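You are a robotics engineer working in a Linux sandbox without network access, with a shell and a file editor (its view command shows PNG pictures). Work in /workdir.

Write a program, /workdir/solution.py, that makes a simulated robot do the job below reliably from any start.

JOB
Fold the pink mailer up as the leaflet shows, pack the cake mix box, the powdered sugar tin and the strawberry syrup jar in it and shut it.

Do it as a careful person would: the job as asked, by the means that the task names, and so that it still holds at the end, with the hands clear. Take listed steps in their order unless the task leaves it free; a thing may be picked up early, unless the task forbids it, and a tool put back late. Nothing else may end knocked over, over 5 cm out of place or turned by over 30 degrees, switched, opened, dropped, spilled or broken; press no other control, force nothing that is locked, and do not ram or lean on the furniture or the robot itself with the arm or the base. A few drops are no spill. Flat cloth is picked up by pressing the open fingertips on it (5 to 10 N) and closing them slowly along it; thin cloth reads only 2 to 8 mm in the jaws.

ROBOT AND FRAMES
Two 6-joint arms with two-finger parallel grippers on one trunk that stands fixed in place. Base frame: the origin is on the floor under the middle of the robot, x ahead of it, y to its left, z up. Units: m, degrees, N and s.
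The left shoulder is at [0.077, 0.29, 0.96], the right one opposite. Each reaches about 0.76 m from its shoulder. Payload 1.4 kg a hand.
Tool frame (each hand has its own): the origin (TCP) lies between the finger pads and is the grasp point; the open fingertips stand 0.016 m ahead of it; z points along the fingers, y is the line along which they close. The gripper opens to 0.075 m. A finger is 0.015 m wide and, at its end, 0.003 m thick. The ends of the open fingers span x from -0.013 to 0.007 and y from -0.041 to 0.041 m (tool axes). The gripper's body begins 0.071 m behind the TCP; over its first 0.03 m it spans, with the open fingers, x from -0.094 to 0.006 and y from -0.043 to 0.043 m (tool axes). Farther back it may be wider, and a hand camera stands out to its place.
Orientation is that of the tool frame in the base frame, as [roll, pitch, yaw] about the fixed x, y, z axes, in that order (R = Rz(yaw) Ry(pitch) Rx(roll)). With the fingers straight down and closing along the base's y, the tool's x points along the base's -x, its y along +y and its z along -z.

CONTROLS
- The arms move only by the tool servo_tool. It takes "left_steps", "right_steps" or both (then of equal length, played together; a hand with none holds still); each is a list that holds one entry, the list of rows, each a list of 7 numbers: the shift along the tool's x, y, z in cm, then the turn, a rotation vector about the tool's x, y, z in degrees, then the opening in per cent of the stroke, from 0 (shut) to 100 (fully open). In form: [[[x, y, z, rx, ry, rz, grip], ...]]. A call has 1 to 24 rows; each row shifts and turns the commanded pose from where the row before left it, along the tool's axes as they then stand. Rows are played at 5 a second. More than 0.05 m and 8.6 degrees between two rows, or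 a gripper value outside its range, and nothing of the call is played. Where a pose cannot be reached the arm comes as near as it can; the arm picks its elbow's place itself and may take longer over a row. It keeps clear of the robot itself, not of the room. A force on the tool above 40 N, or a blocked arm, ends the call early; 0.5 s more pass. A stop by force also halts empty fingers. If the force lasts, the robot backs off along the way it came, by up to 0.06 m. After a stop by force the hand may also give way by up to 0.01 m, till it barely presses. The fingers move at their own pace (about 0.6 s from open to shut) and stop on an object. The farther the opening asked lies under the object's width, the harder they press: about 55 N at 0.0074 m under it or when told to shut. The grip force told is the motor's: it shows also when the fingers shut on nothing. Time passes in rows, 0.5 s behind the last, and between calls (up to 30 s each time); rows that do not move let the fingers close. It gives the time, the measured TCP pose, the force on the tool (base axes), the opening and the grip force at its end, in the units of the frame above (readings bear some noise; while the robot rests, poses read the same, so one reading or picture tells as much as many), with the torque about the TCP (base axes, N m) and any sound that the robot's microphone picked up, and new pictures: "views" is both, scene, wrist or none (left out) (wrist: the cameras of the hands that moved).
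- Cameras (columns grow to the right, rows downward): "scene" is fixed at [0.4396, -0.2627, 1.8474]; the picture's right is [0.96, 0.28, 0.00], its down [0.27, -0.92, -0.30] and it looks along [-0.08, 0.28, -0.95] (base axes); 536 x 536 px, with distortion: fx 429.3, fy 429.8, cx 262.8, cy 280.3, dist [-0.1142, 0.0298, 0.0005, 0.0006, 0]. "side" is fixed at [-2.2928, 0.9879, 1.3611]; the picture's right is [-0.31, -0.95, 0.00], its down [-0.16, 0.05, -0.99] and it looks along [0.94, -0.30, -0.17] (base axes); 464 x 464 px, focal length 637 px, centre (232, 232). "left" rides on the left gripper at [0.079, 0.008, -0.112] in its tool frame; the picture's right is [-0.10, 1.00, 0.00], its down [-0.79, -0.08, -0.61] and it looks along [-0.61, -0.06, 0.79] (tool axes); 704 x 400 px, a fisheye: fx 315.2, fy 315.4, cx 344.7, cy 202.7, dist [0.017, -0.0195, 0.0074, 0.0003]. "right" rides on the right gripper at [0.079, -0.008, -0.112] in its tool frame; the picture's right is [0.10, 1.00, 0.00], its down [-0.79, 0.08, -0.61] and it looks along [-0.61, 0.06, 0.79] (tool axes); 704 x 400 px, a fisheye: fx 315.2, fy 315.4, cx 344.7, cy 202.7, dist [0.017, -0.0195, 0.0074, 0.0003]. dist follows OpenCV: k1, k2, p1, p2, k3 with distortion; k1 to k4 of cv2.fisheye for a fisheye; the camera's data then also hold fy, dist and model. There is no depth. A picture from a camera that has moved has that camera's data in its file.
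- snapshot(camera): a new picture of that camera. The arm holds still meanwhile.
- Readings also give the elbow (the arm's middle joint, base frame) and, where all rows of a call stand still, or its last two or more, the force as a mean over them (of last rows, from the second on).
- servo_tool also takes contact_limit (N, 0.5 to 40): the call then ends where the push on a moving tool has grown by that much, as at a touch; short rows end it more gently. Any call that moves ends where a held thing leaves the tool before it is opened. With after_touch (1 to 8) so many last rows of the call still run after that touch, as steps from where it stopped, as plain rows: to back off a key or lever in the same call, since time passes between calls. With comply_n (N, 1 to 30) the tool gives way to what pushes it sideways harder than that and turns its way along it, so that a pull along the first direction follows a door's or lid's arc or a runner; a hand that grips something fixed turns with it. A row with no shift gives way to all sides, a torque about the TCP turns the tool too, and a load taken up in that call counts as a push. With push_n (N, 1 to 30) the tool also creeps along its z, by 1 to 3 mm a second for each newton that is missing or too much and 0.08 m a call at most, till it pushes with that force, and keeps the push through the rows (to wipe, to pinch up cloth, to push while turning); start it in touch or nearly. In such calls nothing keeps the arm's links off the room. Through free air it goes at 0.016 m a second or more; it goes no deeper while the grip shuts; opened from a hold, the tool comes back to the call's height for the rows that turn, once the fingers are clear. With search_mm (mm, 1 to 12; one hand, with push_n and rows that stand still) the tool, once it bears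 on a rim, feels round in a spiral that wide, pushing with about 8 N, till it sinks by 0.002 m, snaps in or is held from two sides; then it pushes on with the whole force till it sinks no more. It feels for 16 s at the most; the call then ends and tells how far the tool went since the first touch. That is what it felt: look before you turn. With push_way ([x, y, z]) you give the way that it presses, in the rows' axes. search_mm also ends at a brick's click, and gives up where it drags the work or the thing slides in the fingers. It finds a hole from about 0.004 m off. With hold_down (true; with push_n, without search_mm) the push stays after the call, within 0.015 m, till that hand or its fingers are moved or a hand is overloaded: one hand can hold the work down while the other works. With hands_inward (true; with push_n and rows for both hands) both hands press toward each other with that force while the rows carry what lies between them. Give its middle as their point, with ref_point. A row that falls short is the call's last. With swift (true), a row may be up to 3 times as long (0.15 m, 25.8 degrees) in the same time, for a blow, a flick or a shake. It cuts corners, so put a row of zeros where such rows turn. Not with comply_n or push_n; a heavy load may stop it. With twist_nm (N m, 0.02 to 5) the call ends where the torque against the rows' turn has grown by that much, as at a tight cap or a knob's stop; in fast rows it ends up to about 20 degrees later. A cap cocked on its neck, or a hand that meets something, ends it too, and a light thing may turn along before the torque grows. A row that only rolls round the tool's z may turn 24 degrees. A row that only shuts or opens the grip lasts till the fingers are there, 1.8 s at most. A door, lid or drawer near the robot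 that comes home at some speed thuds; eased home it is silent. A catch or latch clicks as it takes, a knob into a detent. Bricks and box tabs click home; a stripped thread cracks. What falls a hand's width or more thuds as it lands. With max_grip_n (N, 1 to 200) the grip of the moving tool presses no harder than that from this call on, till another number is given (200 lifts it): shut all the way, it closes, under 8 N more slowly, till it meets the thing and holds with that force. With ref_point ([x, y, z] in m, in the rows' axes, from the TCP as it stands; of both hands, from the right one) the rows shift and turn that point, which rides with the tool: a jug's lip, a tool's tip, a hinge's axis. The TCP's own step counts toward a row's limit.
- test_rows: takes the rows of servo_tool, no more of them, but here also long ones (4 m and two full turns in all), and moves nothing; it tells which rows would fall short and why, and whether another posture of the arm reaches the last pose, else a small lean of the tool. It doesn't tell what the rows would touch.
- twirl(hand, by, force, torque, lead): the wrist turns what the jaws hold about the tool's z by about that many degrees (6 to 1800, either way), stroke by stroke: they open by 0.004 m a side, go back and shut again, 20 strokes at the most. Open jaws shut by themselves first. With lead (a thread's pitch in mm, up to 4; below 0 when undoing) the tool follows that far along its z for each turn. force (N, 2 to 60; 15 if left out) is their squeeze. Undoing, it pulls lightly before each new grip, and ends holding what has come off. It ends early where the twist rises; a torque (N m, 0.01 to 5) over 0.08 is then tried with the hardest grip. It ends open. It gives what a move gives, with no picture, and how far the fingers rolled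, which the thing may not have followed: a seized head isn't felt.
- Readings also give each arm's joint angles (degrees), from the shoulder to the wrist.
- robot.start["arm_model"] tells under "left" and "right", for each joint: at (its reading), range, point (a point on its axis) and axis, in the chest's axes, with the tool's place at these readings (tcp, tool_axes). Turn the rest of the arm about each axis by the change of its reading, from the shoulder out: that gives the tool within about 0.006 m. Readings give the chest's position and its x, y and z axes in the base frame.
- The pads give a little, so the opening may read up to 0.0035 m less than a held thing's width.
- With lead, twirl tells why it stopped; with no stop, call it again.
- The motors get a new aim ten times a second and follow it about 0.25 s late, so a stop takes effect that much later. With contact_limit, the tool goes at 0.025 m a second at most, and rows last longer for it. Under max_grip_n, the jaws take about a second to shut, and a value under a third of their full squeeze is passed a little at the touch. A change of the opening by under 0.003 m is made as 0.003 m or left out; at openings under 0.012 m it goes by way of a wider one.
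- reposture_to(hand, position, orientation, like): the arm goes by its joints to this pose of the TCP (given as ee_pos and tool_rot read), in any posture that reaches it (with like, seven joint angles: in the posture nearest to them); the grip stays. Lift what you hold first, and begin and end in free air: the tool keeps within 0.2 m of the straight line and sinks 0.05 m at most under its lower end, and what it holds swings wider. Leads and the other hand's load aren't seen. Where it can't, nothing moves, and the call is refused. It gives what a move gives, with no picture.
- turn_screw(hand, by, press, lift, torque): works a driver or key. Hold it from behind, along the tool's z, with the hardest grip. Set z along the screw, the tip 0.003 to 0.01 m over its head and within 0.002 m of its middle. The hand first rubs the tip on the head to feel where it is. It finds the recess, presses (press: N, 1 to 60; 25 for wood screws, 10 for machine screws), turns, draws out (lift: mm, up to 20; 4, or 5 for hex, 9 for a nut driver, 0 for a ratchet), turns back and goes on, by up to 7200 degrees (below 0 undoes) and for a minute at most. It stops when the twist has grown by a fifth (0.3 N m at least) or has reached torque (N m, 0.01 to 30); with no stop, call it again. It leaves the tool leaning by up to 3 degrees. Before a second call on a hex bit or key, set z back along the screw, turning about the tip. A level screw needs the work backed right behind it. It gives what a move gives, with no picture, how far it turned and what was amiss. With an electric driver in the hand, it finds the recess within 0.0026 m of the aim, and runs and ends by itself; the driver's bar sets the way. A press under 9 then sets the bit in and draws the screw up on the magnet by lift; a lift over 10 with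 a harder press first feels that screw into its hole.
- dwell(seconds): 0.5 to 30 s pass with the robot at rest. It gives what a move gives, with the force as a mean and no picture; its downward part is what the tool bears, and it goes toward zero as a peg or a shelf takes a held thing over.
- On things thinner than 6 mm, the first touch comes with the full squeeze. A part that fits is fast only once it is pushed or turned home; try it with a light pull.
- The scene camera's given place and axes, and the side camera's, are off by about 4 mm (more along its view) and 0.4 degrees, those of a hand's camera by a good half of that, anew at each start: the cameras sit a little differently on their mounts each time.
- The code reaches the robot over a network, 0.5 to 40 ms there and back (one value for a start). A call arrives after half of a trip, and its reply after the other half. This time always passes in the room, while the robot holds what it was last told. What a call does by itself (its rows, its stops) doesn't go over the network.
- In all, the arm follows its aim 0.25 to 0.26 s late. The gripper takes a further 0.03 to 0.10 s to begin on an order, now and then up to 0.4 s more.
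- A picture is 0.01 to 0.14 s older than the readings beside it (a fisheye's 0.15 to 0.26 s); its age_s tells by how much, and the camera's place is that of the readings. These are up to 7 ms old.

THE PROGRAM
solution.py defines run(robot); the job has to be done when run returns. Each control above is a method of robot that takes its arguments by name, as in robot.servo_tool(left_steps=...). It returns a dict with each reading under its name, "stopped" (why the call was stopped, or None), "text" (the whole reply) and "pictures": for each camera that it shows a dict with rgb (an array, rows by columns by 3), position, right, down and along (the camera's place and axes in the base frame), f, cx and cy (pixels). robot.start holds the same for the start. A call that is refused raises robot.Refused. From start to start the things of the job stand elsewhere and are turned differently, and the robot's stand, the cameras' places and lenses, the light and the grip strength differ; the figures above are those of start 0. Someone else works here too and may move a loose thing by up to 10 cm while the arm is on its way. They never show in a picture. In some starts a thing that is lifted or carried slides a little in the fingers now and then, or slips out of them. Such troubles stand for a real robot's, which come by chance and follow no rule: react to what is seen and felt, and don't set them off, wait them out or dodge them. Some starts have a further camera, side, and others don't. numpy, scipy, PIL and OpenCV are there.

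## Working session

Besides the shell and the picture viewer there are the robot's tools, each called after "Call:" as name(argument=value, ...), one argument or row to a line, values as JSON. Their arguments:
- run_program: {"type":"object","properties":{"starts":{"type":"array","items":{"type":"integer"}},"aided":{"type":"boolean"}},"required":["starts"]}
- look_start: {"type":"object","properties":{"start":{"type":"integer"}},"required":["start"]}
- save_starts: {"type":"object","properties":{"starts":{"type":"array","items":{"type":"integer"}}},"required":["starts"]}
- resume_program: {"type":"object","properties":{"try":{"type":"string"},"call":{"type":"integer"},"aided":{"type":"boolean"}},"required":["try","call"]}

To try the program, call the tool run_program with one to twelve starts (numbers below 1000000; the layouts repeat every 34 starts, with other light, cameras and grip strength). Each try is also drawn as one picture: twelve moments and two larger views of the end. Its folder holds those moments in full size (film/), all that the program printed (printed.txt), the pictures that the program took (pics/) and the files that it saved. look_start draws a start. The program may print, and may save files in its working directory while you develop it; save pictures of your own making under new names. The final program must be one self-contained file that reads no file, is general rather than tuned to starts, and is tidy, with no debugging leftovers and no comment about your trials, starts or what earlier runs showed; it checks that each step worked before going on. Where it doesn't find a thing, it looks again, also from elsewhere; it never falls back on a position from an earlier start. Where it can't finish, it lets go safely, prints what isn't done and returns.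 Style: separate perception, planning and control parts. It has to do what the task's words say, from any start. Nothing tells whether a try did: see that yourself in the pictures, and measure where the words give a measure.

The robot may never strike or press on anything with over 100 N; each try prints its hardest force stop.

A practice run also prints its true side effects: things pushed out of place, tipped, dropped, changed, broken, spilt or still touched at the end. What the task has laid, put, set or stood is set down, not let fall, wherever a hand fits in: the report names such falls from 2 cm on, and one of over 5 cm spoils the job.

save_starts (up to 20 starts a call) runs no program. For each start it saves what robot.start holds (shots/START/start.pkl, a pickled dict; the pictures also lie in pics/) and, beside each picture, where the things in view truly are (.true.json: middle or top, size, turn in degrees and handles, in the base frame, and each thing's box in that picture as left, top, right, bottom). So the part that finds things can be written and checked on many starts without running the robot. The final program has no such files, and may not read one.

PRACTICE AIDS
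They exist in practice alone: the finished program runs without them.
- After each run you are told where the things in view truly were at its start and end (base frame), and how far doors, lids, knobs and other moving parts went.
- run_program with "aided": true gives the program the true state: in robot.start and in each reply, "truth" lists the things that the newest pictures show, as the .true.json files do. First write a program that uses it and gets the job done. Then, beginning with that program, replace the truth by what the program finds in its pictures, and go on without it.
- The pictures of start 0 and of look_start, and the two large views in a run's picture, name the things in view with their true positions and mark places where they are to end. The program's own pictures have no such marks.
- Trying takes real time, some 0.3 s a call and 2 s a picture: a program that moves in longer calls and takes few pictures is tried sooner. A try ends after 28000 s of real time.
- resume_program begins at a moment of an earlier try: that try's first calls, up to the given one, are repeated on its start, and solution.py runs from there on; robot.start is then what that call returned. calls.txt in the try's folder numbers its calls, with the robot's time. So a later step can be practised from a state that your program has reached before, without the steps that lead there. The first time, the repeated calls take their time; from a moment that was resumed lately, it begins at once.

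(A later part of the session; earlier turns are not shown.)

Call:
run_program(
  starts=[331,326,319,332,333,334,335,336,337,338],
  aided=true,
)

```text
start 331: the program ran to its end; ended at 798 s after 846 calls; force stops 0; side effects: kit board was pushed out of place; picture: runs/107_start331/film.png
truly, at the start (base frame, m): pink mailer middle [0.276, 0.188, 0.741], turned -11.0 degrees; cake mix box middle [0.64, -0.011, 0.766], turned -29.0 degrees; pink mailer inside top [0.277, 0.192, 0.743], turned -11.0 degrees; powdered sugar tin middle [0.579, -0.079, 0.766], turned -44.0 degrees; strawberry syrup jar middle [0.56, -0.165, 0.773], turned -32.0 degrees; pink mailer back wall middle [0.296, 0.289, 0.741], turned to -0.0 degrees (shut 90.0, open 0.0); pink mailer right outer wall middle [0.419, 0.16, 0.741], turned to 0.0 degrees (shut 90.0, open 0.0); pink mailer right back ear middle [0.428, 0.262, 0.741], turned to 0.0 degrees (shut 90.0, open 0.0); pink mailer right wall top middle [0.458, 0.153, 0.741], turned to 0.0 degrees (shut 90.0, open 0.0); pink mailer front wall middle [0.257, 0.087, 0.741], turned to 0.0 degrees (shut 90.0, open 0.0); pink mailer right front ear middle [0.389, 0.062, 0.741], turned to -0.0 degrees (shut 90.0, open 0.0); pink mailer lid middle [0.315, 0.389, 0.741], turned to 0.0 degrees (shut 90.0, open 0.0); pink mailer right inner wall middle [0.496, 0.145, 0.741], turned to 0.0 degrees (shut 90.0, open 0.0); pink mailer right lid wing middle [0.438, 0.366, 0.741], turned to 0.0 degrees (shut 90.0, open 0.0); pink mailer left back ear middle [0.163, 0.314, 0.741], turned to 0.0 degrees (shut 90.0, open 0.0); pink mailer left outer wall middle [0.134, 0.216, 0.741], turned to 0.0 degrees (shut 90.0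, open 0.0)
truly, at the end (base frame, m): pink mailer middle [0.387, 0.082, 0.741], turned -88.0 degrees; cake mix box middle [0.686, -0.074, 0.766], turned -31.0 degrees; pink mailer inside top [0.391, 0.082, 0.743], turned -88.0 degrees; powdered sugar tin middle [0.624, -0.14, 0.766], turned -46.0 degrees; strawberry syrup jar middle [0.602, -0.226, 0.773], turned -34.0 degrees; pink mailer right wall top middle [0.39, -0.023, 0.814], turned to 92.0 degrees (shut 90.0, open 0.0); pink mailer right front ear middle [0.353, -0.025, 0.777], turned to 89.6 degrees (shut 90.0, open 0.0); pink mailer left wall top middle [0.383, 0.187, 0.814], turned to 93.8 degrees (shut 90.0, open 0.0); pink mailer left lid wing middle [0.454, 0.209, 0.88], turned to -1.3 degrees (shut 90.0, open 0.0); pink mailer tuck flap middle [0.461, 0.084, 0.977], turned to 0.0 degrees (shut 90.0, open 0.0); pink mailer right outer wall middle [0.39, -0.027, 0.778], turned to 89.6 degrees (shut 90.0, open 0.0); pink mailer right inner wall middle [0.39, -0.02, 0.778], turned to 87.4 degrees (shut 90.0, open 0.0); pink mailer right lid wing middle [0.461, -0.04, 0.88], turned to 0.1 degrees (shut 90.0, open 0.0); pink mailer lid middle [0.457, 0.084, 0.879], turned to -1.1 degrees (shut 90.0, open 0.0); pink mailer left front ear middle [0.346, 0.186, 0.777], turned to 89.6 degrees (shut 90.0, open 0.0); pink mailer left inner wall middle [0.383, 0.183, 0.778], turned to 85.6 degrees (shut 90.0, open 0.0)
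truly, parts that move: pink mailer back wall turns from 90 (shut) to 0 (open) degrees: -0 at the start, -0.1 to 92 on the way, 88.9 at the end; pink mailer right outer wall turns from 90 (shut) to 0 (open) degrees: 0 at the start, -0.1 to 90.4 on the way, 89.6 at the end; pink mailer right back ear turns from 90 (shut) to 0 (open) degrees: 0 at the start, 0 to 170.5 on the way, 89.6 at the end; pink mailer right wall top turns from 90 (shut) to 0 (open) degrees: 0 at the start, -0.4 to 95.9 on the way, 92 at the end; pink mailer front wall turns from 90 (shut) to 0 (open) degrees: 0 at the start, 0 to 155.1 on the way, 88.5 at the end; pink mailer right front ear turns from 90 (shut) to 0 (open) degrees: -0 at the start, -43.8 to 172 on the way, 89.6 at the end; pink mailer lid turns from 90 (shut) to 0 (open) degrees: 0 at the start, -1.4 to 0 on the way, -1.1 at the end; pink mailer right inner wall turns from 90 (shut) to 0 (open) degrees: 0 at the start, 0 to 101.4 on the way, 87.4 at the end

start 326: the program ran to its end; ended at 958 s after 1002 calls; force stops 0; side effects: none; picture: runs/107_start326/film.png
truly, at the start (base frame, m): pink mailer middle [0.35, 0.194, 0.741], turned -33.0 degrees; cake mix box middle [0.698, -0.182, 0.766], turned -167.0 degrees; pink mailer inside top [0.352, 0.198, 0.743], turned -33.0 degrees; powdered sugar tin middle [0.697, -0.091, 0.766], turned 178.0 degrees; strawberry syrup jar middle [0.653, -0.014, 0.773], turned -170.0 degrees; pink mailer front wall middle [0.293, 0.109, 0.741], turned to 0.0 degrees (shut 90.0, open 0.0); pink mailer left front ear middle [0.181, 0.184, 0.741], turned to -0.0 degrees (shut 90.0, open 0.0); pink mailer left outer wall middle [0.229, 0.274, 0.741], turned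 to 0.0 degrees (shut 90.0, open 0.0); pink mailer right front ear middle [0.407, 0.035, 0.741], turned to -0.0 degrees (shut 90.0, open 0.0); pink mailer back wall middle [0.407, 0.28, 0.741], turned to -0.0 degrees (shut 90.0, open 0.0); pink mailer right outer wall middle [0.471, 0.114, 0.741], turned to 0.0 degrees (shut 90.0, open 0.0); pink mailer left wall top middle [0.196, 0.296, 0.741], turned to 0.0 degrees (shut 90.0, open 0.0); pink mailer left back ear middle [0.294, 0.354, 0.741], turned to 0.0 degrees (shut 90.0, open 0.0); pink mailer right wall top middle [0.504, 0.092, 0.741], turned to 0.0 degrees (shut 90.0, open 0.0); pink mailer left inner wall middle [0.163, 0.318, 0.741], turned to 0.0 degrees (shut 90.0, open 0.0); pink mailer right back ear middle [0.519, 0.205, 0.741], turned to 0.0 degrees (shut 90.0, open 0.0)
truly, at the end (base frame, m): pink mailer middle [0.404, 0.119, 0.741], turned -92.0 degrees; cake mix box middle [0.698, -0.182, 0.766], turned -167.0 degrees; pink mailer inside top [0.408, 0.118, 0.743], turned -92.0 degrees; powdered sugar tin middle [0.697, -0.091, 0.766], turned 178.0 degrees; strawberry syrup jar middle [0.653, -0.014, 0.773], turned -170.0 degrees; pink mailer right wall top middle [0.399, 0.014, 0.815], turned to 79.2 degrees (shut 90.0, open 0.0); pink mailer right front ear middle [0.362, 0.015, 0.777], turned to 89.6 degrees (shut 90.0, open 0.0); pink mailer right lid wing middle [0.468, -0.009, 0.88], turned to -1.4 degrees (shut 90.0, open 0.0); pink mailer right outer wall middle [0.399, 0.01, 0.778], turned to 89.7 degrees (shut 90.0, open 0.0); pink mailer right inner wall middle [0.399, 0.017, 0.78], turned to 100.2 degrees (shut 90.0, open 0.0); pink mailer tuck flap middle [0.475, 0.116, 0.977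], turned to 0.2 degrees (shut 90.0, open 0.0); pink mailer left wall top middle [0.408, 0.224, 0.814], turned to 90.9 degrees (shut 90.0, open 0.0); pink mailer left lid wing middle [0.478, 0.24, 0.88], turned to -1.0 degrees (shut 90.0, open 0.0); pink mailer lid middle [0.473, 0.116, 0.879], turned to -0.9 degrees (shut 90.0, open 0.0); pink mailer right back ear middle [0.436, 0.012, 0.777], turned to 89.6 degrees (shut 90.0, open 0.0); pink mailer left front ear middle [0.371, 0.225, 0.777], turned to 89.6 degrees (shut 90.0, open 0.0)
truly, parts that move: pink mailer front wall turns from 90 (shut) to 0 (open) degrees: 0 at the start, 0 to 154.1 on the way, 88.9 at the end; pink mailer left front ear turns from 90 (shut) to 0 (open) degrees: -0 at the start, -40.9 to 167 on the way, 89.6 at the end; pink mailer left outer wall turns from 90 (shut) to 0 (open) degrees: 0 at the start, 0 to 90.3 on the way, 89.6 at the end; pink mailer right front ear turns from 90 (shut) to 0 (open) degrees: -0 at the start, -40.9 to 172 on the way, 89.6 at the end; pink mailer back wall turns from 90 (shut) to 0 (open) degrees: -0 at the start, -0.1 to 92.1 on the way, 90.1 at the end; pink mailer right outer wall turns from 90 (shut) to 0 (open) degrees: 0 at the start, 0 to 90.4 on the way, 89.7 at the end; pink mailer left wall top turns from 90 (shut) to 0 (open) degrees: 0 at the start, -0.7 to 98.2 on the way, 90.9 at the end; pink mailer left back ear turns from 90 (shut) to 0 (open) degrees: 0 at the start, 0 to 160.4 on the way, 89.6 at the end

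start 319: the program ran to its end; ended at 778 s after 847 calls; force stops 0; side effects: none; picture: runs/107_start319/film.png
truly, at the start (base frame, m): pink mailer middle [0.332, 0.172, 0.741], turned -31.0 degrees; cake mix box middle [0.543, -0.098, 0.766], turned 128.0 degrees; pink mailer inside top [0.334, 0.175, 0.743], turned -31.0 degrees; powdered sugar tin middle [0.625, -0.059, 0.766], turned 113.0 degrees; strawberry syrup jar middle [0.676, 0.014, 0.773], turned 125.0 degrees; pink mailer back wall middle [0.386, 0.26, 0.741], turned to -0.0 degrees (shut 90.0, open 0.0); pink mailer right front ear middle [0.395, 0.014, 0.741], turned to -0.0 degrees (shut 90.0, open 0.0); pink mailer front wall middle [0.279, 0.084, 0.741], turned to 0.0 degrees (shut 90.0, open 0.0); pink mailer left outer wall middle [0.208, 0.247, 0.741], turned to 0.0 degrees (shut 90.0, open 0.0); pink mailer right outer wall middle [0.456, 0.096, 0.741], turned to 0.0 degrees (shut 90.0, open 0.0); pink mailer left back ear middle [0.27, 0.329, 0.741], turned to 0.0 degrees (shut 90.0, open 0.0); pink mailer right back ear middle [0.5, 0.188, 0.741], turned to 0.0 degrees (shut 90.0, open 0.0); pink mailer lid middle [0.439, 0.346, 0.741], turned to 0.0 degrees (shut 90.0, open 0.0); pink mailer left front ear middle [0.164, 0.155, 0.741], turned to -0.0 degrees (shut 90.0, open 0.0); pink mailer left wall top middle [0.174, 0.268, 0.741], turned to 0.0 degrees (shut 90.0, open 0.0); pink mailer right wall top middle [0.49, 0.075, 0.741], turned to 0.0 degrees (shut 90.0, open 0.0)
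truly, at the end (base frame, m): pink mailer middle [0.407, 0.132, 0.741], turned -91.0 degrees; cake mix box middle [0.543, -0.098, 0.766], turned 128.0 degrees; pink mailer inside top [0.411, 0.132, 0.743], turned -91.0 degrees; powdered sugar tin middle [0.625, -0.059, 0.766], turned 113.0 degrees; strawberry syrup jar middle [0.676, 0.013, 0.773], turned 125.0 degrees; pink mailer right wall top middle [0.405, 0.027, 0.815], turned to 79.2 degrees (shut 90.0, open 0.0); pink mailer right front ear middle [0.369, 0.028, 0.777], turned to 89.6 degrees (shut 90.0, open 0.0); pink mailer tuck flap middle [0.474, 0.131, 0.977], turned to 0.0 degrees (shut 90.0, open 0.0); pink mailer front wall middle [0.34, 0.134, 0.778], turned to 89.2 degrees (shut 90.0, open 0.0); pink mailer left wall top middle [0.409, 0.238, 0.814], turned to 94.2 degrees (shut 90.0, open 0.0); pink mailer lid middle [0.474, 0.131, 0.879], turned to 0.6 degrees (shut 90.0, open 0.0); pink mailer right outer wall middle [0.405, 0.024, 0.778], turned to 89.7 degrees (shut 90.0, open 0.0); pink mailer right inner wall middle [0.405, 0.031, 0.78], turned to 100.1 degrees (shut 90.0, open 0.0); pink mailer right lid wing middle [0.472, 0.007, 0.88], turned to 0.1 degrees (shut 90.0, open 0.0); pink mailer left lid wing middle [0.476, 0.256, 0.88], turned to 0.3 degrees (shut 90.0, open 0.0); pink mailer left inner wall middle [0.409, 0.234, 0.778], turned to 85.2 degrees (shut 90.0, open 0.0)
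truly, parts that move: pink mailer back wall turns from 90 (shut) to 0 (open) degrees: -0 at the start, -0.1 to 92 on the way, 89 at the end; pink mailer right front ear turns from 90 (shut) to 0 (open) degrees: -0 at the start, -62.5 to 172 on the way, 89.6 at the end; pink mailer front wall turns from 90 (shut) to 0 (open) degrees: 0 at the start, 0 to 158.4 on the way, 89.2 at the end; pink mailer left outer wall turns from 90 (shut) to 0 (open) degrees: 0 at the start, 0 to 90.4 on the way, 89.6 at the end; pink mailer right outer wall turns from 90 (shut) to 0 (open) degrees: 0 at the start, 0 to 90.4 on the way, 89.7 at the end; pink mailer left back ear turns from 90 (shut) to 0 (open) degrees: 0 at the start, 0 to 166.7 on the way, 89.6 at the end; pink mailer right back ear turns from 90 (shut) to 0 (open) degrees: 0 at the start, 0 to 167.5 on the way, 89.6 at the end; pink mailer lid turns from 90 (shut) to 0 (open) degrees: 0 at the start, -0.5 to 0.6 on the way, 0.6 at the end

start 332: the program ran to its end; ended at 473 s after 432 calls; force stops 0; side effects: none; picture: runs/107_start332/film.png
truly, at the start (base frame, m): pink mailer middle [0.353, 0.222, 0.741], turned -105.0 degrees; cake mix box middle [0.478, -0.144, 0.766], turned -5.0 degrees; pink mailer inside top [0.357, 0.221, 0.743], turned -105.0 degrees; powdered sugar tin middle [0.451, -0.231, 0.766], turned -20.0 degrees; strawberry syrup jar middle [0.47, -0.318, 0.773], turned -8.0 degrees; pink mailer right outer wall middle [0.316, 0.082, 0.741], turned to 0.0 degrees (shut 90.0, open 0.0); pink mailer right wall top middle [0.305, 0.044, 0.741], turned to 0.0 degrees (shut 90.0, open 0.0); pink mailer right inner wall middle [0.295, 0.006, 0.741], turned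 to 0.0 degrees (shut 90.0, open 0.0); pink mailer right front ear middle [0.22, 0.118, 0.741], turned to -0.0 degrees (shut 90.0, open 0.0); pink mailer right back ear middle [0.416, 0.065, 0.741], turned to 0.0 degrees (shut 90.0, open 0.0); pink mailer front wall middle [0.254, 0.249, 0.741], turned to 0.0 degrees (shut 90.0, open 0.0); pink mailer back wall middle [0.453, 0.195, 0.741], turned to -0.0 degrees (shut 90.0, open 0.0); small goods board middle [0.467, -0.228, 0.746], turned -8.0 degrees; pink mailer right lid wing middle [0.519, 0.048, 0.741], turned to 0.0 degrees (shut 90.0, open 0.0); pink mailer lid middle [0.551, 0.169, 0.741], turned to 0.0 degrees (shut 90.0, open 0.0); pink mailer left outer wall middle [0.391, 0.362, 0.741], turned to 0.0 degrees (shut 90.0, open 0.0)
truly, at the end (base frame, m): pink mailer middle [0.389, 0.196, 0.771], turned -94.0 degrees; cake mix box middle [0.478, -0.144, 0.766], turned -5.0 degrees; pink mailer inside top [0.393, 0.196, 0.77], turned -94.0 degrees; powdered sugar tin middle [0.451, -0.231, 0.766], turned -20.0 degrees; strawberry syrup jar middle [0.47, -0.318, 0.773], turned -8.0 degrees; pink mailer right front ear middle [0.361, 0.093, 0.823], turned to 89.7 degrees (shut 90.0, open 0.0); pink mailer front wall middle [0.341, 0.2, 0.834], turned to 83.7 degrees (shut 90.0, open 0.0); pink mailer left front ear middle [0.376, 0.3, 0.823], turned to 94.0 degrees (shut 90.0, open 0.0); pink mailer right inner wall middle [0.377, -0.026, 0.781], turned to 18.5 degrees (shut 90.0, open 0.0); pink mailer right wall top middle [0.375, 0.012, 0.771], turned to -0.1 degrees (shut 90.0, open 0.0); pink mailer right outer wall middle [0.378, 0.052, 0.771], turned to 0.0 degrees (shut 90.0, open 0.0); pink mailer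 right back ear middle [0.476, 0.083, 0.772], turned to 87.6 degrees (shut 90.0, open 0.0); pink mailer left outer wall middle [0.399, 0.341, 0.771], turned to -0.0 degrees (shut 90.0, open 0.0); pink mailer left wall top middle [0.402, 0.381, 0.771], turned to -0.1 degrees (shut 90.0, open 0.0); pink mailer left inner wall middle [0.41, 0.418, 0.781], turned to 18.6 degrees (shut 90.0, open 0.0); pink mailer left back ear middle [0.492, 0.303, 0.77], turned to 71.6 degrees (shut 90.0, open 0.0)
truly, parts that move: pink mailer right outer wall turns from 90 (shut) to 0 (open) degrees: 0 at the start, 0 to 0.1 on the way, 0 at the end; pink mailer right wall top turns from 90 (shut) to 0 (open) degrees: 0 at the start, -0.2 to 5.1 on the way, -0.1 at the end; pink mailer right inner wall turns from 90 (shut) to 0 (open) degrees: 0 at the start, 0 to 44.3 on the way, 18.5 at the end; pink mailer right front ear turns from 90 (shut) to 0 (open) degrees: -0 at the start, -45.5 to 170 on the way, 89.7 at the end; pink mailer right back ear turns from 90 (shut) to 0 (open) degrees: 0 at the start, 0 to 164.9 on the way, 87.6 at the end; pink mailer front wall turns from 90 (shut) to 0 (open) degrees: 0 at the start, 0 to 155.7 on the way, 83.7 at the end; pink mailer back wall turns from 90 (shut) to 0 (open) degrees: -0 at the start, -0.1 to 59.3 on the way, 25.3 at the end; pink mailer right lid wing turns from 90 (shut) to 0 (open) degrees: 0 at the start, 0 to 0.1 on the way, 0.1 at the end

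start 333: the program ran to its end; ended at 444 s after 401 calls; force stops 0; side effects: none; picture: runs/107_start333/film.png
truly, at the start (base frame, m): pink mailer middle [0.422, 0.25, 0.741], turned -120.0 degrees; cake mix box middle [0.393, -0.156, 0.766], turned 32.0 degrees; pink mailer inside top [0.425, 0.248, 0.743], turned -120.0 degrees; powdered sugar tin middle [0.423, -0.242, 0.766], turned 17.0 degrees; strawberry syrup jar middle [0.489, -0.3, 0.773], turned 29.0 degrees; pink mailer right outer wall middle [0.349, 0.124, 0.741], turned to 0.0 degrees (shut 90.0, open 0.0); pink mailer right wall top middle [0.329, 0.089, 0.741], turned to 0.0 degrees (shut 90.0, open 0.0); pink mailer right front ear middle [0.266, 0.183, 0.741], turned to -0.0 degrees (shut 90.0, open 0.0); pink mailer right back ear middle [0.442, 0.082, 0.741], turned to 0.0 degrees (shut 90.0, open 0.0); pink mailer right inner wall middle [0.31, 0.055, 0.741], turned to 0.0 degrees (shut 90.0, open 0.0); pink mailer front wall middle [0.333, 0.301, 0.741], turned to 0.0 degrees (shut 90.0, open 0.0); pink mailer back wall middle [0.511, 0.198, 0.741], turned to -0.0 degrees (shut 90.0, open 0.0); small goods board middle [0.433, -0.23, 0.746], turned 29.0 degrees; pink mailer right lid wing middle [0.537, 0.039, 0.741], turned to 0.0 degrees (shut 90.0, open 0.0); pink mailer lid middle [0.599, 0.147, 0.741], turned to 0.0 degrees (shut 90.0, open 0.0); pink mailer left outer wall middle [0.494, 0.375, 0.741], turned to 0.0 degrees (shut 90.0, open 0.0)
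truly, at the end (base frame, m): pink mailer middle [0.408, 0.165, 0.772], turned -99.0 degrees; cake mix box middle [0.393, -0.156, 0.766], turned 32.0 degrees; pink mailer inside top [0.413, 0.165, 0.772], turned -99.0 degrees; powdered sugar tin middle [0.423, -0.242, 0.766], turned 17.0 degrees; strawberry syrup jar middle [0.489, -0.3, 0.773], turned 29.0 degrees; pink mailer right front ear middle [0.375, 0.065, 0.824], turned to 90.6 degrees (shut 90.0, open 0.0); pink mailer front wall middle [0.363, 0.172, 0.836], turned to 84.8 degrees (shut 90.0, open 0.0); pink mailer right outer wall middle [0.386, 0.022, 0.772], turned to 0.0 degrees (shut 90.0, open 0.0); pink mailer right inner wall middle [0.38, -0.055, 0.782], turned to 18.0 degrees (shut 90.0, open 0.0); pink mailer right wall top middle [0.38, -0.018, 0.772], turned to -0.4 degrees (shut 90.0, open 0.0); pink mailer left front ear middle [0.406, 0.271, 0.824], turned to 91.9 degrees (shut 90.0, open 0.0); pink mailer right back ear middle [0.486, 0.048, 0.772], turned to 91.1 degrees (shut 90.0, open 0.0); pink mailer left outer wall middle [0.43, 0.309, 0.772], turned to -0.0 degrees (shut 90.0, open 0.0); pink mailer left wall top middle [0.436, 0.348, 0.772], turned to -1.2 degrees (shut 90.0, open 0.0); pink mailer back wall middle [0.503, 0.151, 0.742], turned to 26.8 degrees (shut 90.0, open 0.0); pink mailer left inner wall middle [0.446, 0.385, 0.779], turned to 14.4 degrees (shut 90.0, open 0.0)
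truly, parts that move: pink mailer right outer wall turns from 90 (shut) to 0 (open) degrees: 0 at the start, 0 to 0.1 on the way, 0 at the end; pink mailer right wall top turns from 90 (shut) to 0 (open) degrees: 0 at the start, -0.4 to 4.9 on the way, -0.4 at the end; pink mailer right front ear turns from 90 (shut) to 0 (open) degrees: -0 at the start, -37.3 to 171.6 on the way, 90.6 at the end; pink mailer right back ear turns from 90 (shut) to 0 (open) degrees: 0 at the start, 0 to 170.4 on the way, 91.1 at the end; pink mailer right inner wall turns from 90 (shut) to 0 (open) degrees: 0 at the start, 0 to 44.3 on the way, 18 at the end; pink mailer front wall turns from 90 (shut) to 0 (open) degrees: 0 at the start, 0 to 153.6 on the way, 84.8 at the end; pink mailer back wall turns from 90 (shut) to 0 (open) degrees: -0 at the start, -0 to 61.6 on the way, 26.8 at the end; pink mailer right lid wing turns from 90 (shut) to 0 (open) degrees: 0 at the start, 0 to 0.1 on the way, 0.1 at the end

start 334: the program ran to its end; ended at 457 s after 417 calls; force stops 0; side effects: none; picture: runs/107_start334/film.png
truly, at the start (base frame, m): pink mailer middle [0.364, 0.195, 0.741], turned -72.0 degrees; cake mix box middle [0.721, -0.126, 0.766], turned -109.0 degrees; pink mailer inside top [0.367, 0.196, 0.743], turned -72.0 degrees; powdered sugar tin middle [0.643, -0.078, 0.766], turned -124.0 degrees; strawberry syrup jar middle [0.555, -0.075, 0.773], turned -112.0 degrees; pink mailer front wall middle [0.266, 0.164, 0.741], turned to 0.0 degrees (shut 90.0, open 0.0); pink mailer right front ear middle [0.307, 0.035, 0.741], turned to -0.0 degrees (shut 90.0, open 0.0); pink mailer right outer wall middle [0.407, 0.057, 0.741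], turned to 0.0 degrees (shut 90.0, open 0.0); pink mailer left front ear middle [0.226, 0.293, 0.741], turned to -0.0 degrees (shut 90.0, open 0.0); pink mailer right wall top middle [0.419, 0.018, 0.741], turned to 0.0 degrees (shut 90.0, open 0.0); pink mailer back wall middle [0.462, 0.226, 0.741], turned to -0.0 degrees (shut 90.0, open 0.0); pink mailer left outer wall middle [0.32, 0.333, 0.741], turned to 0.0 degrees (shut 90.0, open 0.0); pink mailer right back ear middle [0.501, 0.097, 0.741], turned to 0.0 degrees (shut 90.0, open 0.0); pink mailer right inner wall middle [0.431, -0.019, 0.741], turned to 0.0 degrees (shut 90.0, open 0.0); pink mailer left wall top middle [0.308, 0.371, 0.741], turned to 0.0 degrees (shut 90.0, open 0.0); pink mailer left back ear middle [0.42, 0.354, 0.741], turned to 0.0 degrees (shut 90.0, open 0.0)
truly, at the end (base frame, m): pink mailer middle [0.42, 0.16, 0.775], turned -82.0 degrees; cake mix box middle [0.721, -0.126, 0.766], turned -109.0 degrees; pink mailer inside top [0.424, 0.16, 0.774], turned -82.0 degrees; powdered sugar tin middle [0.643, -0.078, 0.766], turned -124.0 degrees; strawberry syrup jar middle [0.555, -0.075, 0.773], turned -112.0 degrees; pink mailer right front ear middle [0.418, 0.054, 0.827], turned to 90.9 degrees (shut 90.0, open 0.0); pink mailer front wall middle [0.377, 0.154, 0.84], turned to 85.0 degrees (shut 90.0, open 0.0); pink mailer right outer wall middle [0.44, 0.016, 0.775], turned to 0.1 degrees (shut 90.0, open 0.0); pink mailer left front ear middle [0.39, 0.26, 0.827], turned to 93.4 degrees (shut 90.0, open 0.0); pink mailer right wall top middle [0.445, -0.023, 0.775], turned to -1.2 degrees (shut 90.0, open 0.0); pink mailer right inner wall middle [0.455, -0.061,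 0.782], turned to 15.0 degrees (shut 90.0, open 0.0); pink mailer left outer wall middle [0.4, 0.304, 0.775], turned to -0.0 degrees (shut 90.0, open 0.0); pink mailer left wall top middle [0.395, 0.343, 0.775], turned to -0.3 degrees (shut 90.0, open 0.0); pink mailer right back ear middle [0.527, 0.068, 0.772], turned to 88.8 degrees (shut 90.0, open 0.0); pink mailer left inner wall middle [0.395, 0.381, 0.784], turned to 17.5 degrees (shut 90.0, open 0.0); pink mailer back wall middle [0.514, 0.173, 0.742], turned to 29.2 degrees (shut 90.0, open 0.0)
truly, parts that move: pink mailer front wall turns from 90 (shut) to 0 (open) degrees: 0 at the start, 0 to 156.3 on the way, 85 at the end; pink mailer right front ear turns from 90 (shut) to 0 (open) degrees: -0 at the start, -61 to 172 on the way, 90.9 at the end; pink mailer right outer wall turns from 90 (shut) to 0 (open) degrees: 0 at the start, -0.7 to 0.2 on the way, 0.1 at the end; pink mailer left front ear turns from 90 (shut) to 0 (open) degrees: -0 at the start, -61 to 172 on the way, 93.4 at the end; pink mailer right wall top turns from 90 (shut) to 0 (open) degrees: 0 at the start, -5.1 to 1.2 on the way, -1.2 at the end; pink mailer back wall turns from 90 (shut) to 0 (open) degrees: -0 at the start, -0.1 to 66.1 on the way, 29.2 at the end; pink mailer left outer wall turns from 90 (shut) to 0 (open) degrees: 0 at the start, 0 to 0.1 on the way, -0 at the end; pink mailer right back ear turns from 90 (shut) to 0 (open) degrees: 0 at the start, 0 to 167.8 on the way, 88.8 at the end

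start 335: the program ran to its end; ended at 699 s after 757 calls; force stops 0; side effects: none; picture: runs/107_start335/film.png
truly, at the start (base frame, m): pink mailer middle [0.373, -0.021, 0.741], turned -95.0 degrees; cake mix box middle [0.547, -0.507, 0.766], turned -116.0 degrees; pink mailer inside top [0.377, -0.021, 0.743], turned -95.0 degrees; powdered sugar tin middle [0.475, -0.45, 0.766], turned -131.0 degrees; strawberry syrup jar middle [0.388, -0.436, 0.773], turned -119.0 degrees; pink mailer front wall middle [0.271, -0.012, 0.741], turned to 0.0 degrees (shut 90.0, open 0.0); pink mailer left front ear middle [0.283, 0.122, 0.741], turned to -0.0 degrees (shut 90.0, open 0.0); pink mailer right front ear middle [0.261, -0.147, 0.741], turned to -0.0 degrees (shut 90.0, open 0.0); pink mailer left outer wall middle [0.385, 0.123, 0.741], turned to 0.0 degrees (shut 90.0, open 0.0); pink mailer right outer wall middle [0.361, -0.166, 0.741], turned to 0.0 degrees (shut 90.0, open 0.0); pink mailer left wall top middle [0.389, 0.163, 0.741], turned to 0.0 degrees (shut 90.0, open 0.0); pink mailer back wall middle [0.476, -0.03, 0.741], turned to -0.0 degrees (shut 90.0, open 0.0); pink mailer right wall top middle [0.358, -0.205, 0.741], turned to 0.0 degrees (shut 90.0, open 0.0); pink mailer right inner wall middle [0.355, -0.244, 0.741], turned to 0.0 degrees (shut 90.0, open 0.0); pink mailer left inner wall middle [0.392, 0.202, 0.741], turned to 0.0 degrees (shut 90.0, open 0.0); pink mailer left back ear middle [0.486, 0.105, 0.741], turned to 0.0 degrees (shut 90.0, open 0.0)
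truly, at the end (base frame, m): pink mailer middle [0.389, -0.097, 0.741], turned -104.0 degrees; cake mix box middle [0.547, -0.507, 0.766], turned -116.0 degrees; pink mailer inside top [0.393, -0.098, 0.743], turned -104.0 degrees; powdered sugar tin middle [0.475, -0.45, 0.766], turned -131.0 degrees; strawberry syrup jar middle [0.388, -0.436, 0.773], turned -119.0 degrees; pink mailer right wall top middle [0.364, -0.199, 0.814], turned to 93.6 degrees (shut 90.0, open 0.0); pink mailer right front ear middle [0.328, -0.19, 0.777], turned to 89.6 degrees (shut 90.0, open 0.0); pink mailer left wall top middle [0.415, 0.005, 0.814], turned to 92.9 degrees (shut 90.0, open 0.0); pink mailer right outer wall middle [0.363, -0.202, 0.778], turned to 89.6 degrees (shut 90.0, open 0.0); pink mailer right inner wall middle [0.365, -0.195, 0.778], turned to 85.9 degrees (shut 90.0, open 0.0); pink mailer right lid wing middle [0.426, -0.234, 0.88], turned to -1.4 degrees (shut 90.0, open 0.0); pink mailer left lid wing middle [0.485, 0.008, 0.88], turned to 0.1 degrees (shut 90.0, open 0.0); pink mailer left front ear middle [0.379, 0.014, 0.777], turned to 89.6 degrees (shut 90.0, open 0.0); pink mailer left inner wall middle [0.414, 0.002, 0.778], turned to 86.5 degrees (shut 90.0, open 0.0); pink mailer left outer wall middle [0.415, 0.009, 0.778], turned to 89.6 degrees (shut 90.0, open 0.0); pink mailer front wall middle [0.324, -0.081, 0.778], turned to 89.0 degrees (shut 90.0, open 0.0)
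truly, parts that move: pink mailer front wall turns from 90 (shut) to 0 (open) degrees: 0 at the start, 0 to 159.4 on the way, 89 at the end; pink mailer left front ear turns from 90 (shut) to 0 (open) degrees: -0 at the start, -59.4 to 171.7 on the way, 89.6 at the end; pink mailer right front ear turns from 90 (shut) to 0 (open) degrees: -0 at the start, -59.4 to 168.8 on the way, 89.6 at the end; pink mailer left outer wall turns from 90 (shut) to 0 (open) degrees: 0 at the start, 0 to 90.6 on the way, 89.6 at the end; pink mailer right outer wall turns from 90 (shut) to 0 (open) degrees: 0 at the start, 0 to 90.4 on the way, 89.6 at the end; pink mailer left wall top turns from 90 (shut) to 0 (open) degrees: 0 at the start, -0.4 to 97.7 on the way, 92.9 at the end; pink mailer back wall turns from 90 (shut) to 0 (open) degrees: -0 at the start, -0.1 to 92.1 on the way, 89.6 at the end; pink mailer right wall top turns from 90 (shut) to 0 (open) degrees: 0 at the start, -0.3 to 98 on the way, 93.6 at the end

start 336: the program ran to its end; ended at 812 s after 806 calls; force stops 0; side effects: none; picture: runs/107_start336/film.png
truly, at the start (base frame, m): pink mailer middle [0.355, 0.043, 0.741], turned -58.0 degrees; cake mix box middle [0.681, -0.319, 0.766], turned -163.0 degrees; pink mailer inside top [0.358, 0.045, 0.743], turned -58.0 degrees; powdered sugar tin middle [0.673, -0.228, 0.766], turned -178.0 degrees; strawberry syrup jar middle [0.623, -0.155, 0.773], turned -166.0 degrees; pink mailer front wall middle [0.268, -0.011, 0.741], turned to 0.0 degrees (shut 90.0, open 0.0); pink mailer left front ear middle [0.197, 0.104, 0.741], turned to -0.0 degrees (shut 90.0, open 0.0); pink mailer left outer wall middle [0.279, 0.166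, 0.741], turned to 0.0 degrees (shut 90.0, open 0.0); pink mailer left wall top middle [0.257, 0.2, 0.741], turned to 0.0 degrees (shut 90.0, open 0.0); pink mailer right front ear middle [0.34, -0.126, 0.741], turned to -0.0 degrees (shut 90.0, open 0.0); pink mailer left inner wall middle [0.237, 0.233, 0.741], turned to 0.0 degrees (shut 90.0, open 0.0); pink mailer right inner wall middle [0.473, -0.148, 0.741], turned to 0.0 degrees (shut 90.0, open 0.0); pink mailer back wall middle [0.443, 0.097, 0.741], turned to -0.0 degrees (shut 90.0, open 0.0); pink mailer left back ear middle [0.37, 0.211, 0.741], turned to 0.0 degrees (shut 90.0, open 0.0); pink mailer right wall top middle [0.453, -0.114, 0.741], turned to 0.0 degrees (shut 90.0, open 0.0); pink mailer right outer wall middle [0.432, -0.08, 0.741], turned to 0.0 degrees (shut 90.0, open 0.0)
truly, at the end (base frame, m): pink mailer middle [0.392, 0.071, 0.741], turned -82.0 degrees; cake mix box middle [0.681, -0.319, 0.766], turned -163.0 degrees; pink mailer inside top [0.396, 0.072, 0.743], turned -82.0 degrees; powdered sugar tin middle [0.673, -0.228, 0.766], turned -178.0 degrees; strawberry syrup jar middle [0.623, -0.155, 0.773], turned -166.0 degrees; pink mailer right wall top middle [0.408, -0.033, 0.815], turned to 79.5 degrees (shut 90.0, open 0.0); pink mailer left wall top middle [0.377, 0.175, 0.814], turned to 93.5 degrees (shut 90.0, open 0.0); pink mailer right front ear middle [0.371, -0.038, 0.777], turned to 89.6 degrees (shut 90.0, open 0.0); pink mailer left lid wing middle [0.442, 0.205, 0.88], turned to 0.1 degrees (shut 90.0, open 0.0); pink mailer left front ear middle [0.34, 0.17, 0.777], turned to 89.6 degrees (shut 90.0, open 0.0); pink mailer right inner wall middle [0.407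, -0.029, 0.78], turned to 99.8 degrees (shut 90.0, open 0.0); pink mailer right outer wall middle [0.408, -0.036, 0.778], turned to 89.7 degrees (shut 90.0, open 0.0); pink mailer left outer wall middle [0.376, 0.179, 0.778], turned to 89.6 degrees (shut 90.0, open 0.0); pink mailer left inner wall middle [0.377, 0.171, 0.778], turned to 85.9 degrees (shut 90.0, open 0.0); pink mailer front wall middle [0.326, 0.061, 0.778], turned to 88.8 degrees (shut 90.0, open 0.0); pink mailer tuck flap middle [0.462, 0.082, 0.977], turned to 0.1 degrees (shut 90.0, open 0.0)
truly, parts that move: pink mailer front wall turns from 90 (shut) to 0 (open) degrees: 0 at the start, 0 to 156.5 on the way, 88.8 at the end; pink mailer left front ear turns from 90 (shut) to 0 (open) degrees: -0 at the start, -47.8 to 171.2 on the way, 89.6 at the end; pink mailer left outer wall turns from 90 (shut) to 0 (open) degrees: 0 at the start, 0 to 90.3 on the way, 89.6 at the end; pink mailer left wall top turns from 90 (shut) to 0 (open) degrees: 0 at the start, -1.7 to 98.2 on the way, 93.5 at the end; pink mailer right front ear turns from 90 (shut) to 0 (open) degrees: -0 at the start, -47.8 to 172 on the way, 89.6 at the end; pink mailer left inner wall turns from 90 (shut) to 0 (open) degrees: 0 at the start, 0 to 107.6 on the way, 85.9 at the end; pink mailer right inner wall turns from 90 (shut) to 0 (open) degrees: 0 at the start, 0 to 110.5 on the way, 99.8 at the end; pink mailer back wall turns from 90 (shut) to 0 (open) degrees: -0 at the start, -0.5 to 92.1 on the way, 88.8 at the end

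start 337: the program ran to its end; ended at 897 s after 917 calls; force stops 0; side effects: kit board was pushed out of place; picture: runs/107_start337/film.png
truly, at the start (base frame, m): pink mailer middle [0.301, 0.093, 0.741], turned -24.0 degrees; cake mix box middle [0.675, -0.232, 0.766], turned -126.0 degrees; pink mailer inside top [0.303, 0.097, 0.743], turned -24.0 degrees; powdered sugar tin middle [0.614, -0.164, 0.766], turned -141.0 degrees; strawberry syrup jar middle [0.531, -0.135, 0.773], turned -129.0 degrees; pink mailer left outer wall middle [0.168, 0.152, 0.741], turned to 0.0 degrees (shut 90.0, open 0.0); pink mailer front wall middle [0.259, -0.001, 0.741], turned to 0.0 degrees (shut 90.0, open 0.0); pink mailer back wall middle [0.343, 0.187, 0.741], turned to -0.0 degrees (shut 90.0, open 0.0); pink mailer left front ear middle [0.136, 0.055, 0.741], turned to -0.0 degrees (shut 90.0, open 0.0); pink mailer left back ear middle [0.219, 0.241, 0.741], turned to 0.0 degrees (shut 90.0, open 0.0); pink mailer right front ear middle [0.383, -0.055, 0.741], turned to -0.0 degrees (shut 90.0, open 0.0); pink mailer right outer wall middle [0.433, 0.034, 0.741], turned to 0.0 degrees (shut 90.0, open 0.0); pink mailer right back ear middle [0.466, 0.131, 0.741], turned to 0.0 degrees (shut 90.0, open 0.0); pink mailer lid middle [0.384, 0.28, 0.741], turned to 0.0 degrees (shut 90.0, open 0.0); pink mailer left lid wing middle [0.271, 0.331, 0.741], turned to 0.0 degrees (shut 90.0, open 0.0); pink mailer right wall top middle [0.47, 0.018, 0.741], turned to 0.0 degrees (shut 90.0, open 0.0)
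truly, at the end (base frame, m): pink mailer middle [0.378, 0.093, 0.741], turned -88.0 degrees; cake mix box middle [0.719, -0.329, 0.766], turned -124.0 degrees; pink mailer inside top [0.382, 0.093, 0.743], turned -88.0 degrees; powdered sugar tin middle [0.657, -0.262, 0.766], turned -139.0 degrees; strawberry syrup jar middle [0.573, -0.236, 0.773], turned -127.0 degrees; pink mailer right wall top middle [0.382, -0.012, 0.815], turned to 82.5 degrees (shut 90.0, open 0.0); pink mailer right front ear middle [0.345, -0.014, 0.777], turned to 89.6 degrees (shut 90.0, open 0.0); pink mailer tuck flap middle [0.448, 0.095, 0.977], turned to 0.1 degrees (shut 90.0, open 0.0); pink mailer left wall top middle [0.374, 0.198, 0.814], turned to 93.8 degrees (shut 90.0, open 0.0); pink mailer right outer wall middle [0.382, -0.016, 0.778], turned to 89.7 degrees (shut 90.0, open 0.0); pink mailer right lid wing middle [0.452, -0.029, 0.88], turned to 0.7 degrees (shut 90.0, open 0.0); pink mailer left lid wing middle [0.442, 0.22, 0.88], turned to 0.1 degrees (shut 90.0, open 0.0); pink mailer right inner wall middle [0.382, -0.009, 0.779], turned to 96.9 degrees (shut 90.0, open 0.0); pink mailer lid middle [0.447, 0.095, 0.879], turned to 0.3 degrees (shut 90.0, open 0.0); pink mailer left front ear middle [0.337, 0.196, 0.777], turned to 89.6 degrees (shut 90.0, open 0.0); pink mailer right back ear middle [0.419, -0.011, 0.777], turned to 89.6 degrees (shut 90.0, open 0.0)
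truly, parts that move: pink mailer left outer wall turns from 90 (shut) to 0 (open) degrees: 0 at the start, 0 to 90.4 on the way, 89.6 at the end; pink mailer front wall turns from 90 (shut) to 0 (open) degrees: 0 at the start, 0 to 154.2 on the way, 88.2 at the end; pink mailer back wall turns from 90 (shut) to 0 (open) degrees: -0 at the start, -0 to 91.6 on the way, 88.6 at the end; pink mailer left front ear turns from 90 (shut) to 0 (open) degrees: -0 at the start, -40.9 to 172 on the way, 89.6 at the end; pink mailer left back ear turns from 90 (shut) to 0 (open) degrees: 0 at the start, 0 to 161.2 on the way, 89.6 at the end; pink mailer right front ear turns from 90 (shut) to 0 (open) degrees: -0 at the start, -40.9 to 172 on the way, 89.6 at the end; pink mailer right outer wall turns from 90 (shut) to 0 (open) degrees: 0 at the start, -0.2 to 90.4 on the way, 89.7 at the end; pink mailer right back ear turns from 90 (shut) to 0 (open) degrees: 0 at the start, 0 to 161.7 on the way, 89.6 at the end

start 338: the program ran to its end; ended at 682 s after 704 calls; force stops 0; side effects: none; picture: runs/107_start338/film.png
truly, at the start (base frame, m): pink mailer middle [0.288, 0.105, 0.741], turned -74.0 degrees; cake mix box middle [0.575, -0.118, 0.766], turned 70.0 degrees; pink mailer inside top [0.291, 0.106, 0.743], turned -74.0 degrees; powdered sugar tin middle [0.652, -0.166, 0.766], turned 55.0 degrees; strawberry syrup jar middle [0.74, -0.171, 0.773], turned 67.0 degrees; pink mailer right inner wall middle [0.348, -0.11, 0.741], turned to 0.0 degrees (shut 90.0, open 0.0); pink mailer right wall top middle [0.338, -0.073, 0.741], turned to 0.0 degrees (shut 90.0, open 0.0); pink mailer front wall middle [0.189, 0.077, 0.741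], turned to 0.0 degrees (shut 90.0, open 0.0); pink mailer right outer wall middle [0.327, -0.034, 0.741], turned to 0.0 degrees (shut 90.0, open 0.0); pink mailer right front ear middle [0.226, -0.052, 0.741], turned to -0.0 degrees (shut 90.0, open 0.0); pink mailer back wall middle [0.387, 0.133, 0.741], turned to -0.0 degrees (shut 90.0, open 0.0); pink mailer right back ear middle [0.422, 0.003, 0.741], turned to 0.0 degrees (shut 90.0, open 0.0); pink mailer left front ear middle [0.153, 0.208, 0.741], turned to -0.0 degrees (shut 90.0, open 0.0); pink mailer left outer wall middle [0.248, 0.245, 0.741], turned to 0.0 degrees (shut 90.0, open 0.0); pink mailer left back ear middle [0.349, 0.263, 0.741], turned to 0.0 degrees (shut 90.0, open 0.0); pink mailer left wall top middle [0.237, 0.283, 0.741], turned to 0.0 degrees (shut 90.0, open 0.0)
truly, at the end (base frame, m): pink mailer middle [0.385, 0.097, 0.741], turned -88.0 degrees; cake mix box middle [0.575, -0.118, 0.766], turned 70.0 degrees; pink mailer inside top [0.389, 0.097, 0.743], turned -88.0 degrees; powdered sugar tin middle [0.652, -0.166, 0.766], turned 55.0 degrees; strawberry syrup jar middle [0.74, -0.171, 0.773], turned 67.0 degrees; pink mailer right wall top middle [0.388, -0.009, 0.815], turned to 76.7 degrees (shut 90.0, open 0.0); pink mailer right front ear middle [0.351, -0.01, 0.777], turned to 89.6 degrees (shut 90.0, open 0.0); pink mailer left wall top middle [0.381, 0.202, 0.814], turned to 93.9 degrees (shut 90.0, open 0.0); pink mailer tuck flap middle [0.458, 0.099, 0.977], turned to 0.0 degrees (shut 90.0, open 0.0); pink mailer left lid wing middle [0.451, 0.223, 0.88], turned to 0.0 degrees (shut 90.0, open 0.0); pink mailer right outer wall middle [0.388, -0.012, 0.778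], turned to 89.8 degrees (shut 90.0, open 0.0); pink mailer right inner wall middle [0.388, -0.005, 0.78], turned to 102.5 degrees (shut 90.0, open 0.0); pink mailer right lid wing middle [0.459, -0.026, 0.88], turned to 0.2 degrees (shut 90.0, open 0.0); pink mailer lid middle [0.455, 0.099, 0.879], turned to -0.7 degrees (shut 90.0, open 0.0); pink mailer left front ear middle [0.344, 0.2, 0.777], turned to 89.6 degrees (shut 90.0, open 0.0); pink mailer front wall middle [0.318, 0.094, 0.778], turned to 88.9 degrees (shut 90.0, open 0.0)
truly, parts that move: pink mailer right inner wall turns from 90 (shut) to 0 (open) degrees: 0 at the start, 0 to 130 on the way, 102.5 at the end; pink mailer right wall top turns from 90 (shut) to 0 (open) degrees: 0 at the start, -0.2 to 79.3 on the way, 76.7 at the end; pink mailer front wall turns from 90 (shut) to 0 (open) degrees: 0 at the start, 0 to 156.1 on the way, 88.9 at the end; pink mailer right outer wall turns from 90 (shut) to 0 (open) degrees: 0 at the start, 0 to 90.5 on the way, 89.8 at the end; pink mailer right front ear turns from 90 (shut) to 0 (open) degrees: -0 at the start, -47.5 to 171.1 on the way, 89.6 at the end; pink mailer back wall turns from 90 (shut) to 0 (open) degrees: -0 at the start, -0.1 to 92 on the way, 87.7 at the end; pink mailer right back ear turns from 90 (shut) to 0 (open) degrees: 0 at the start, 0 to 164.2 on the way, 89.6 at the end; pink mailer left front ear turns from 90 (shut) to 0 (open) degrees: -0 at the start, -47.5 to 168 on the way, 89.6 at the end
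```

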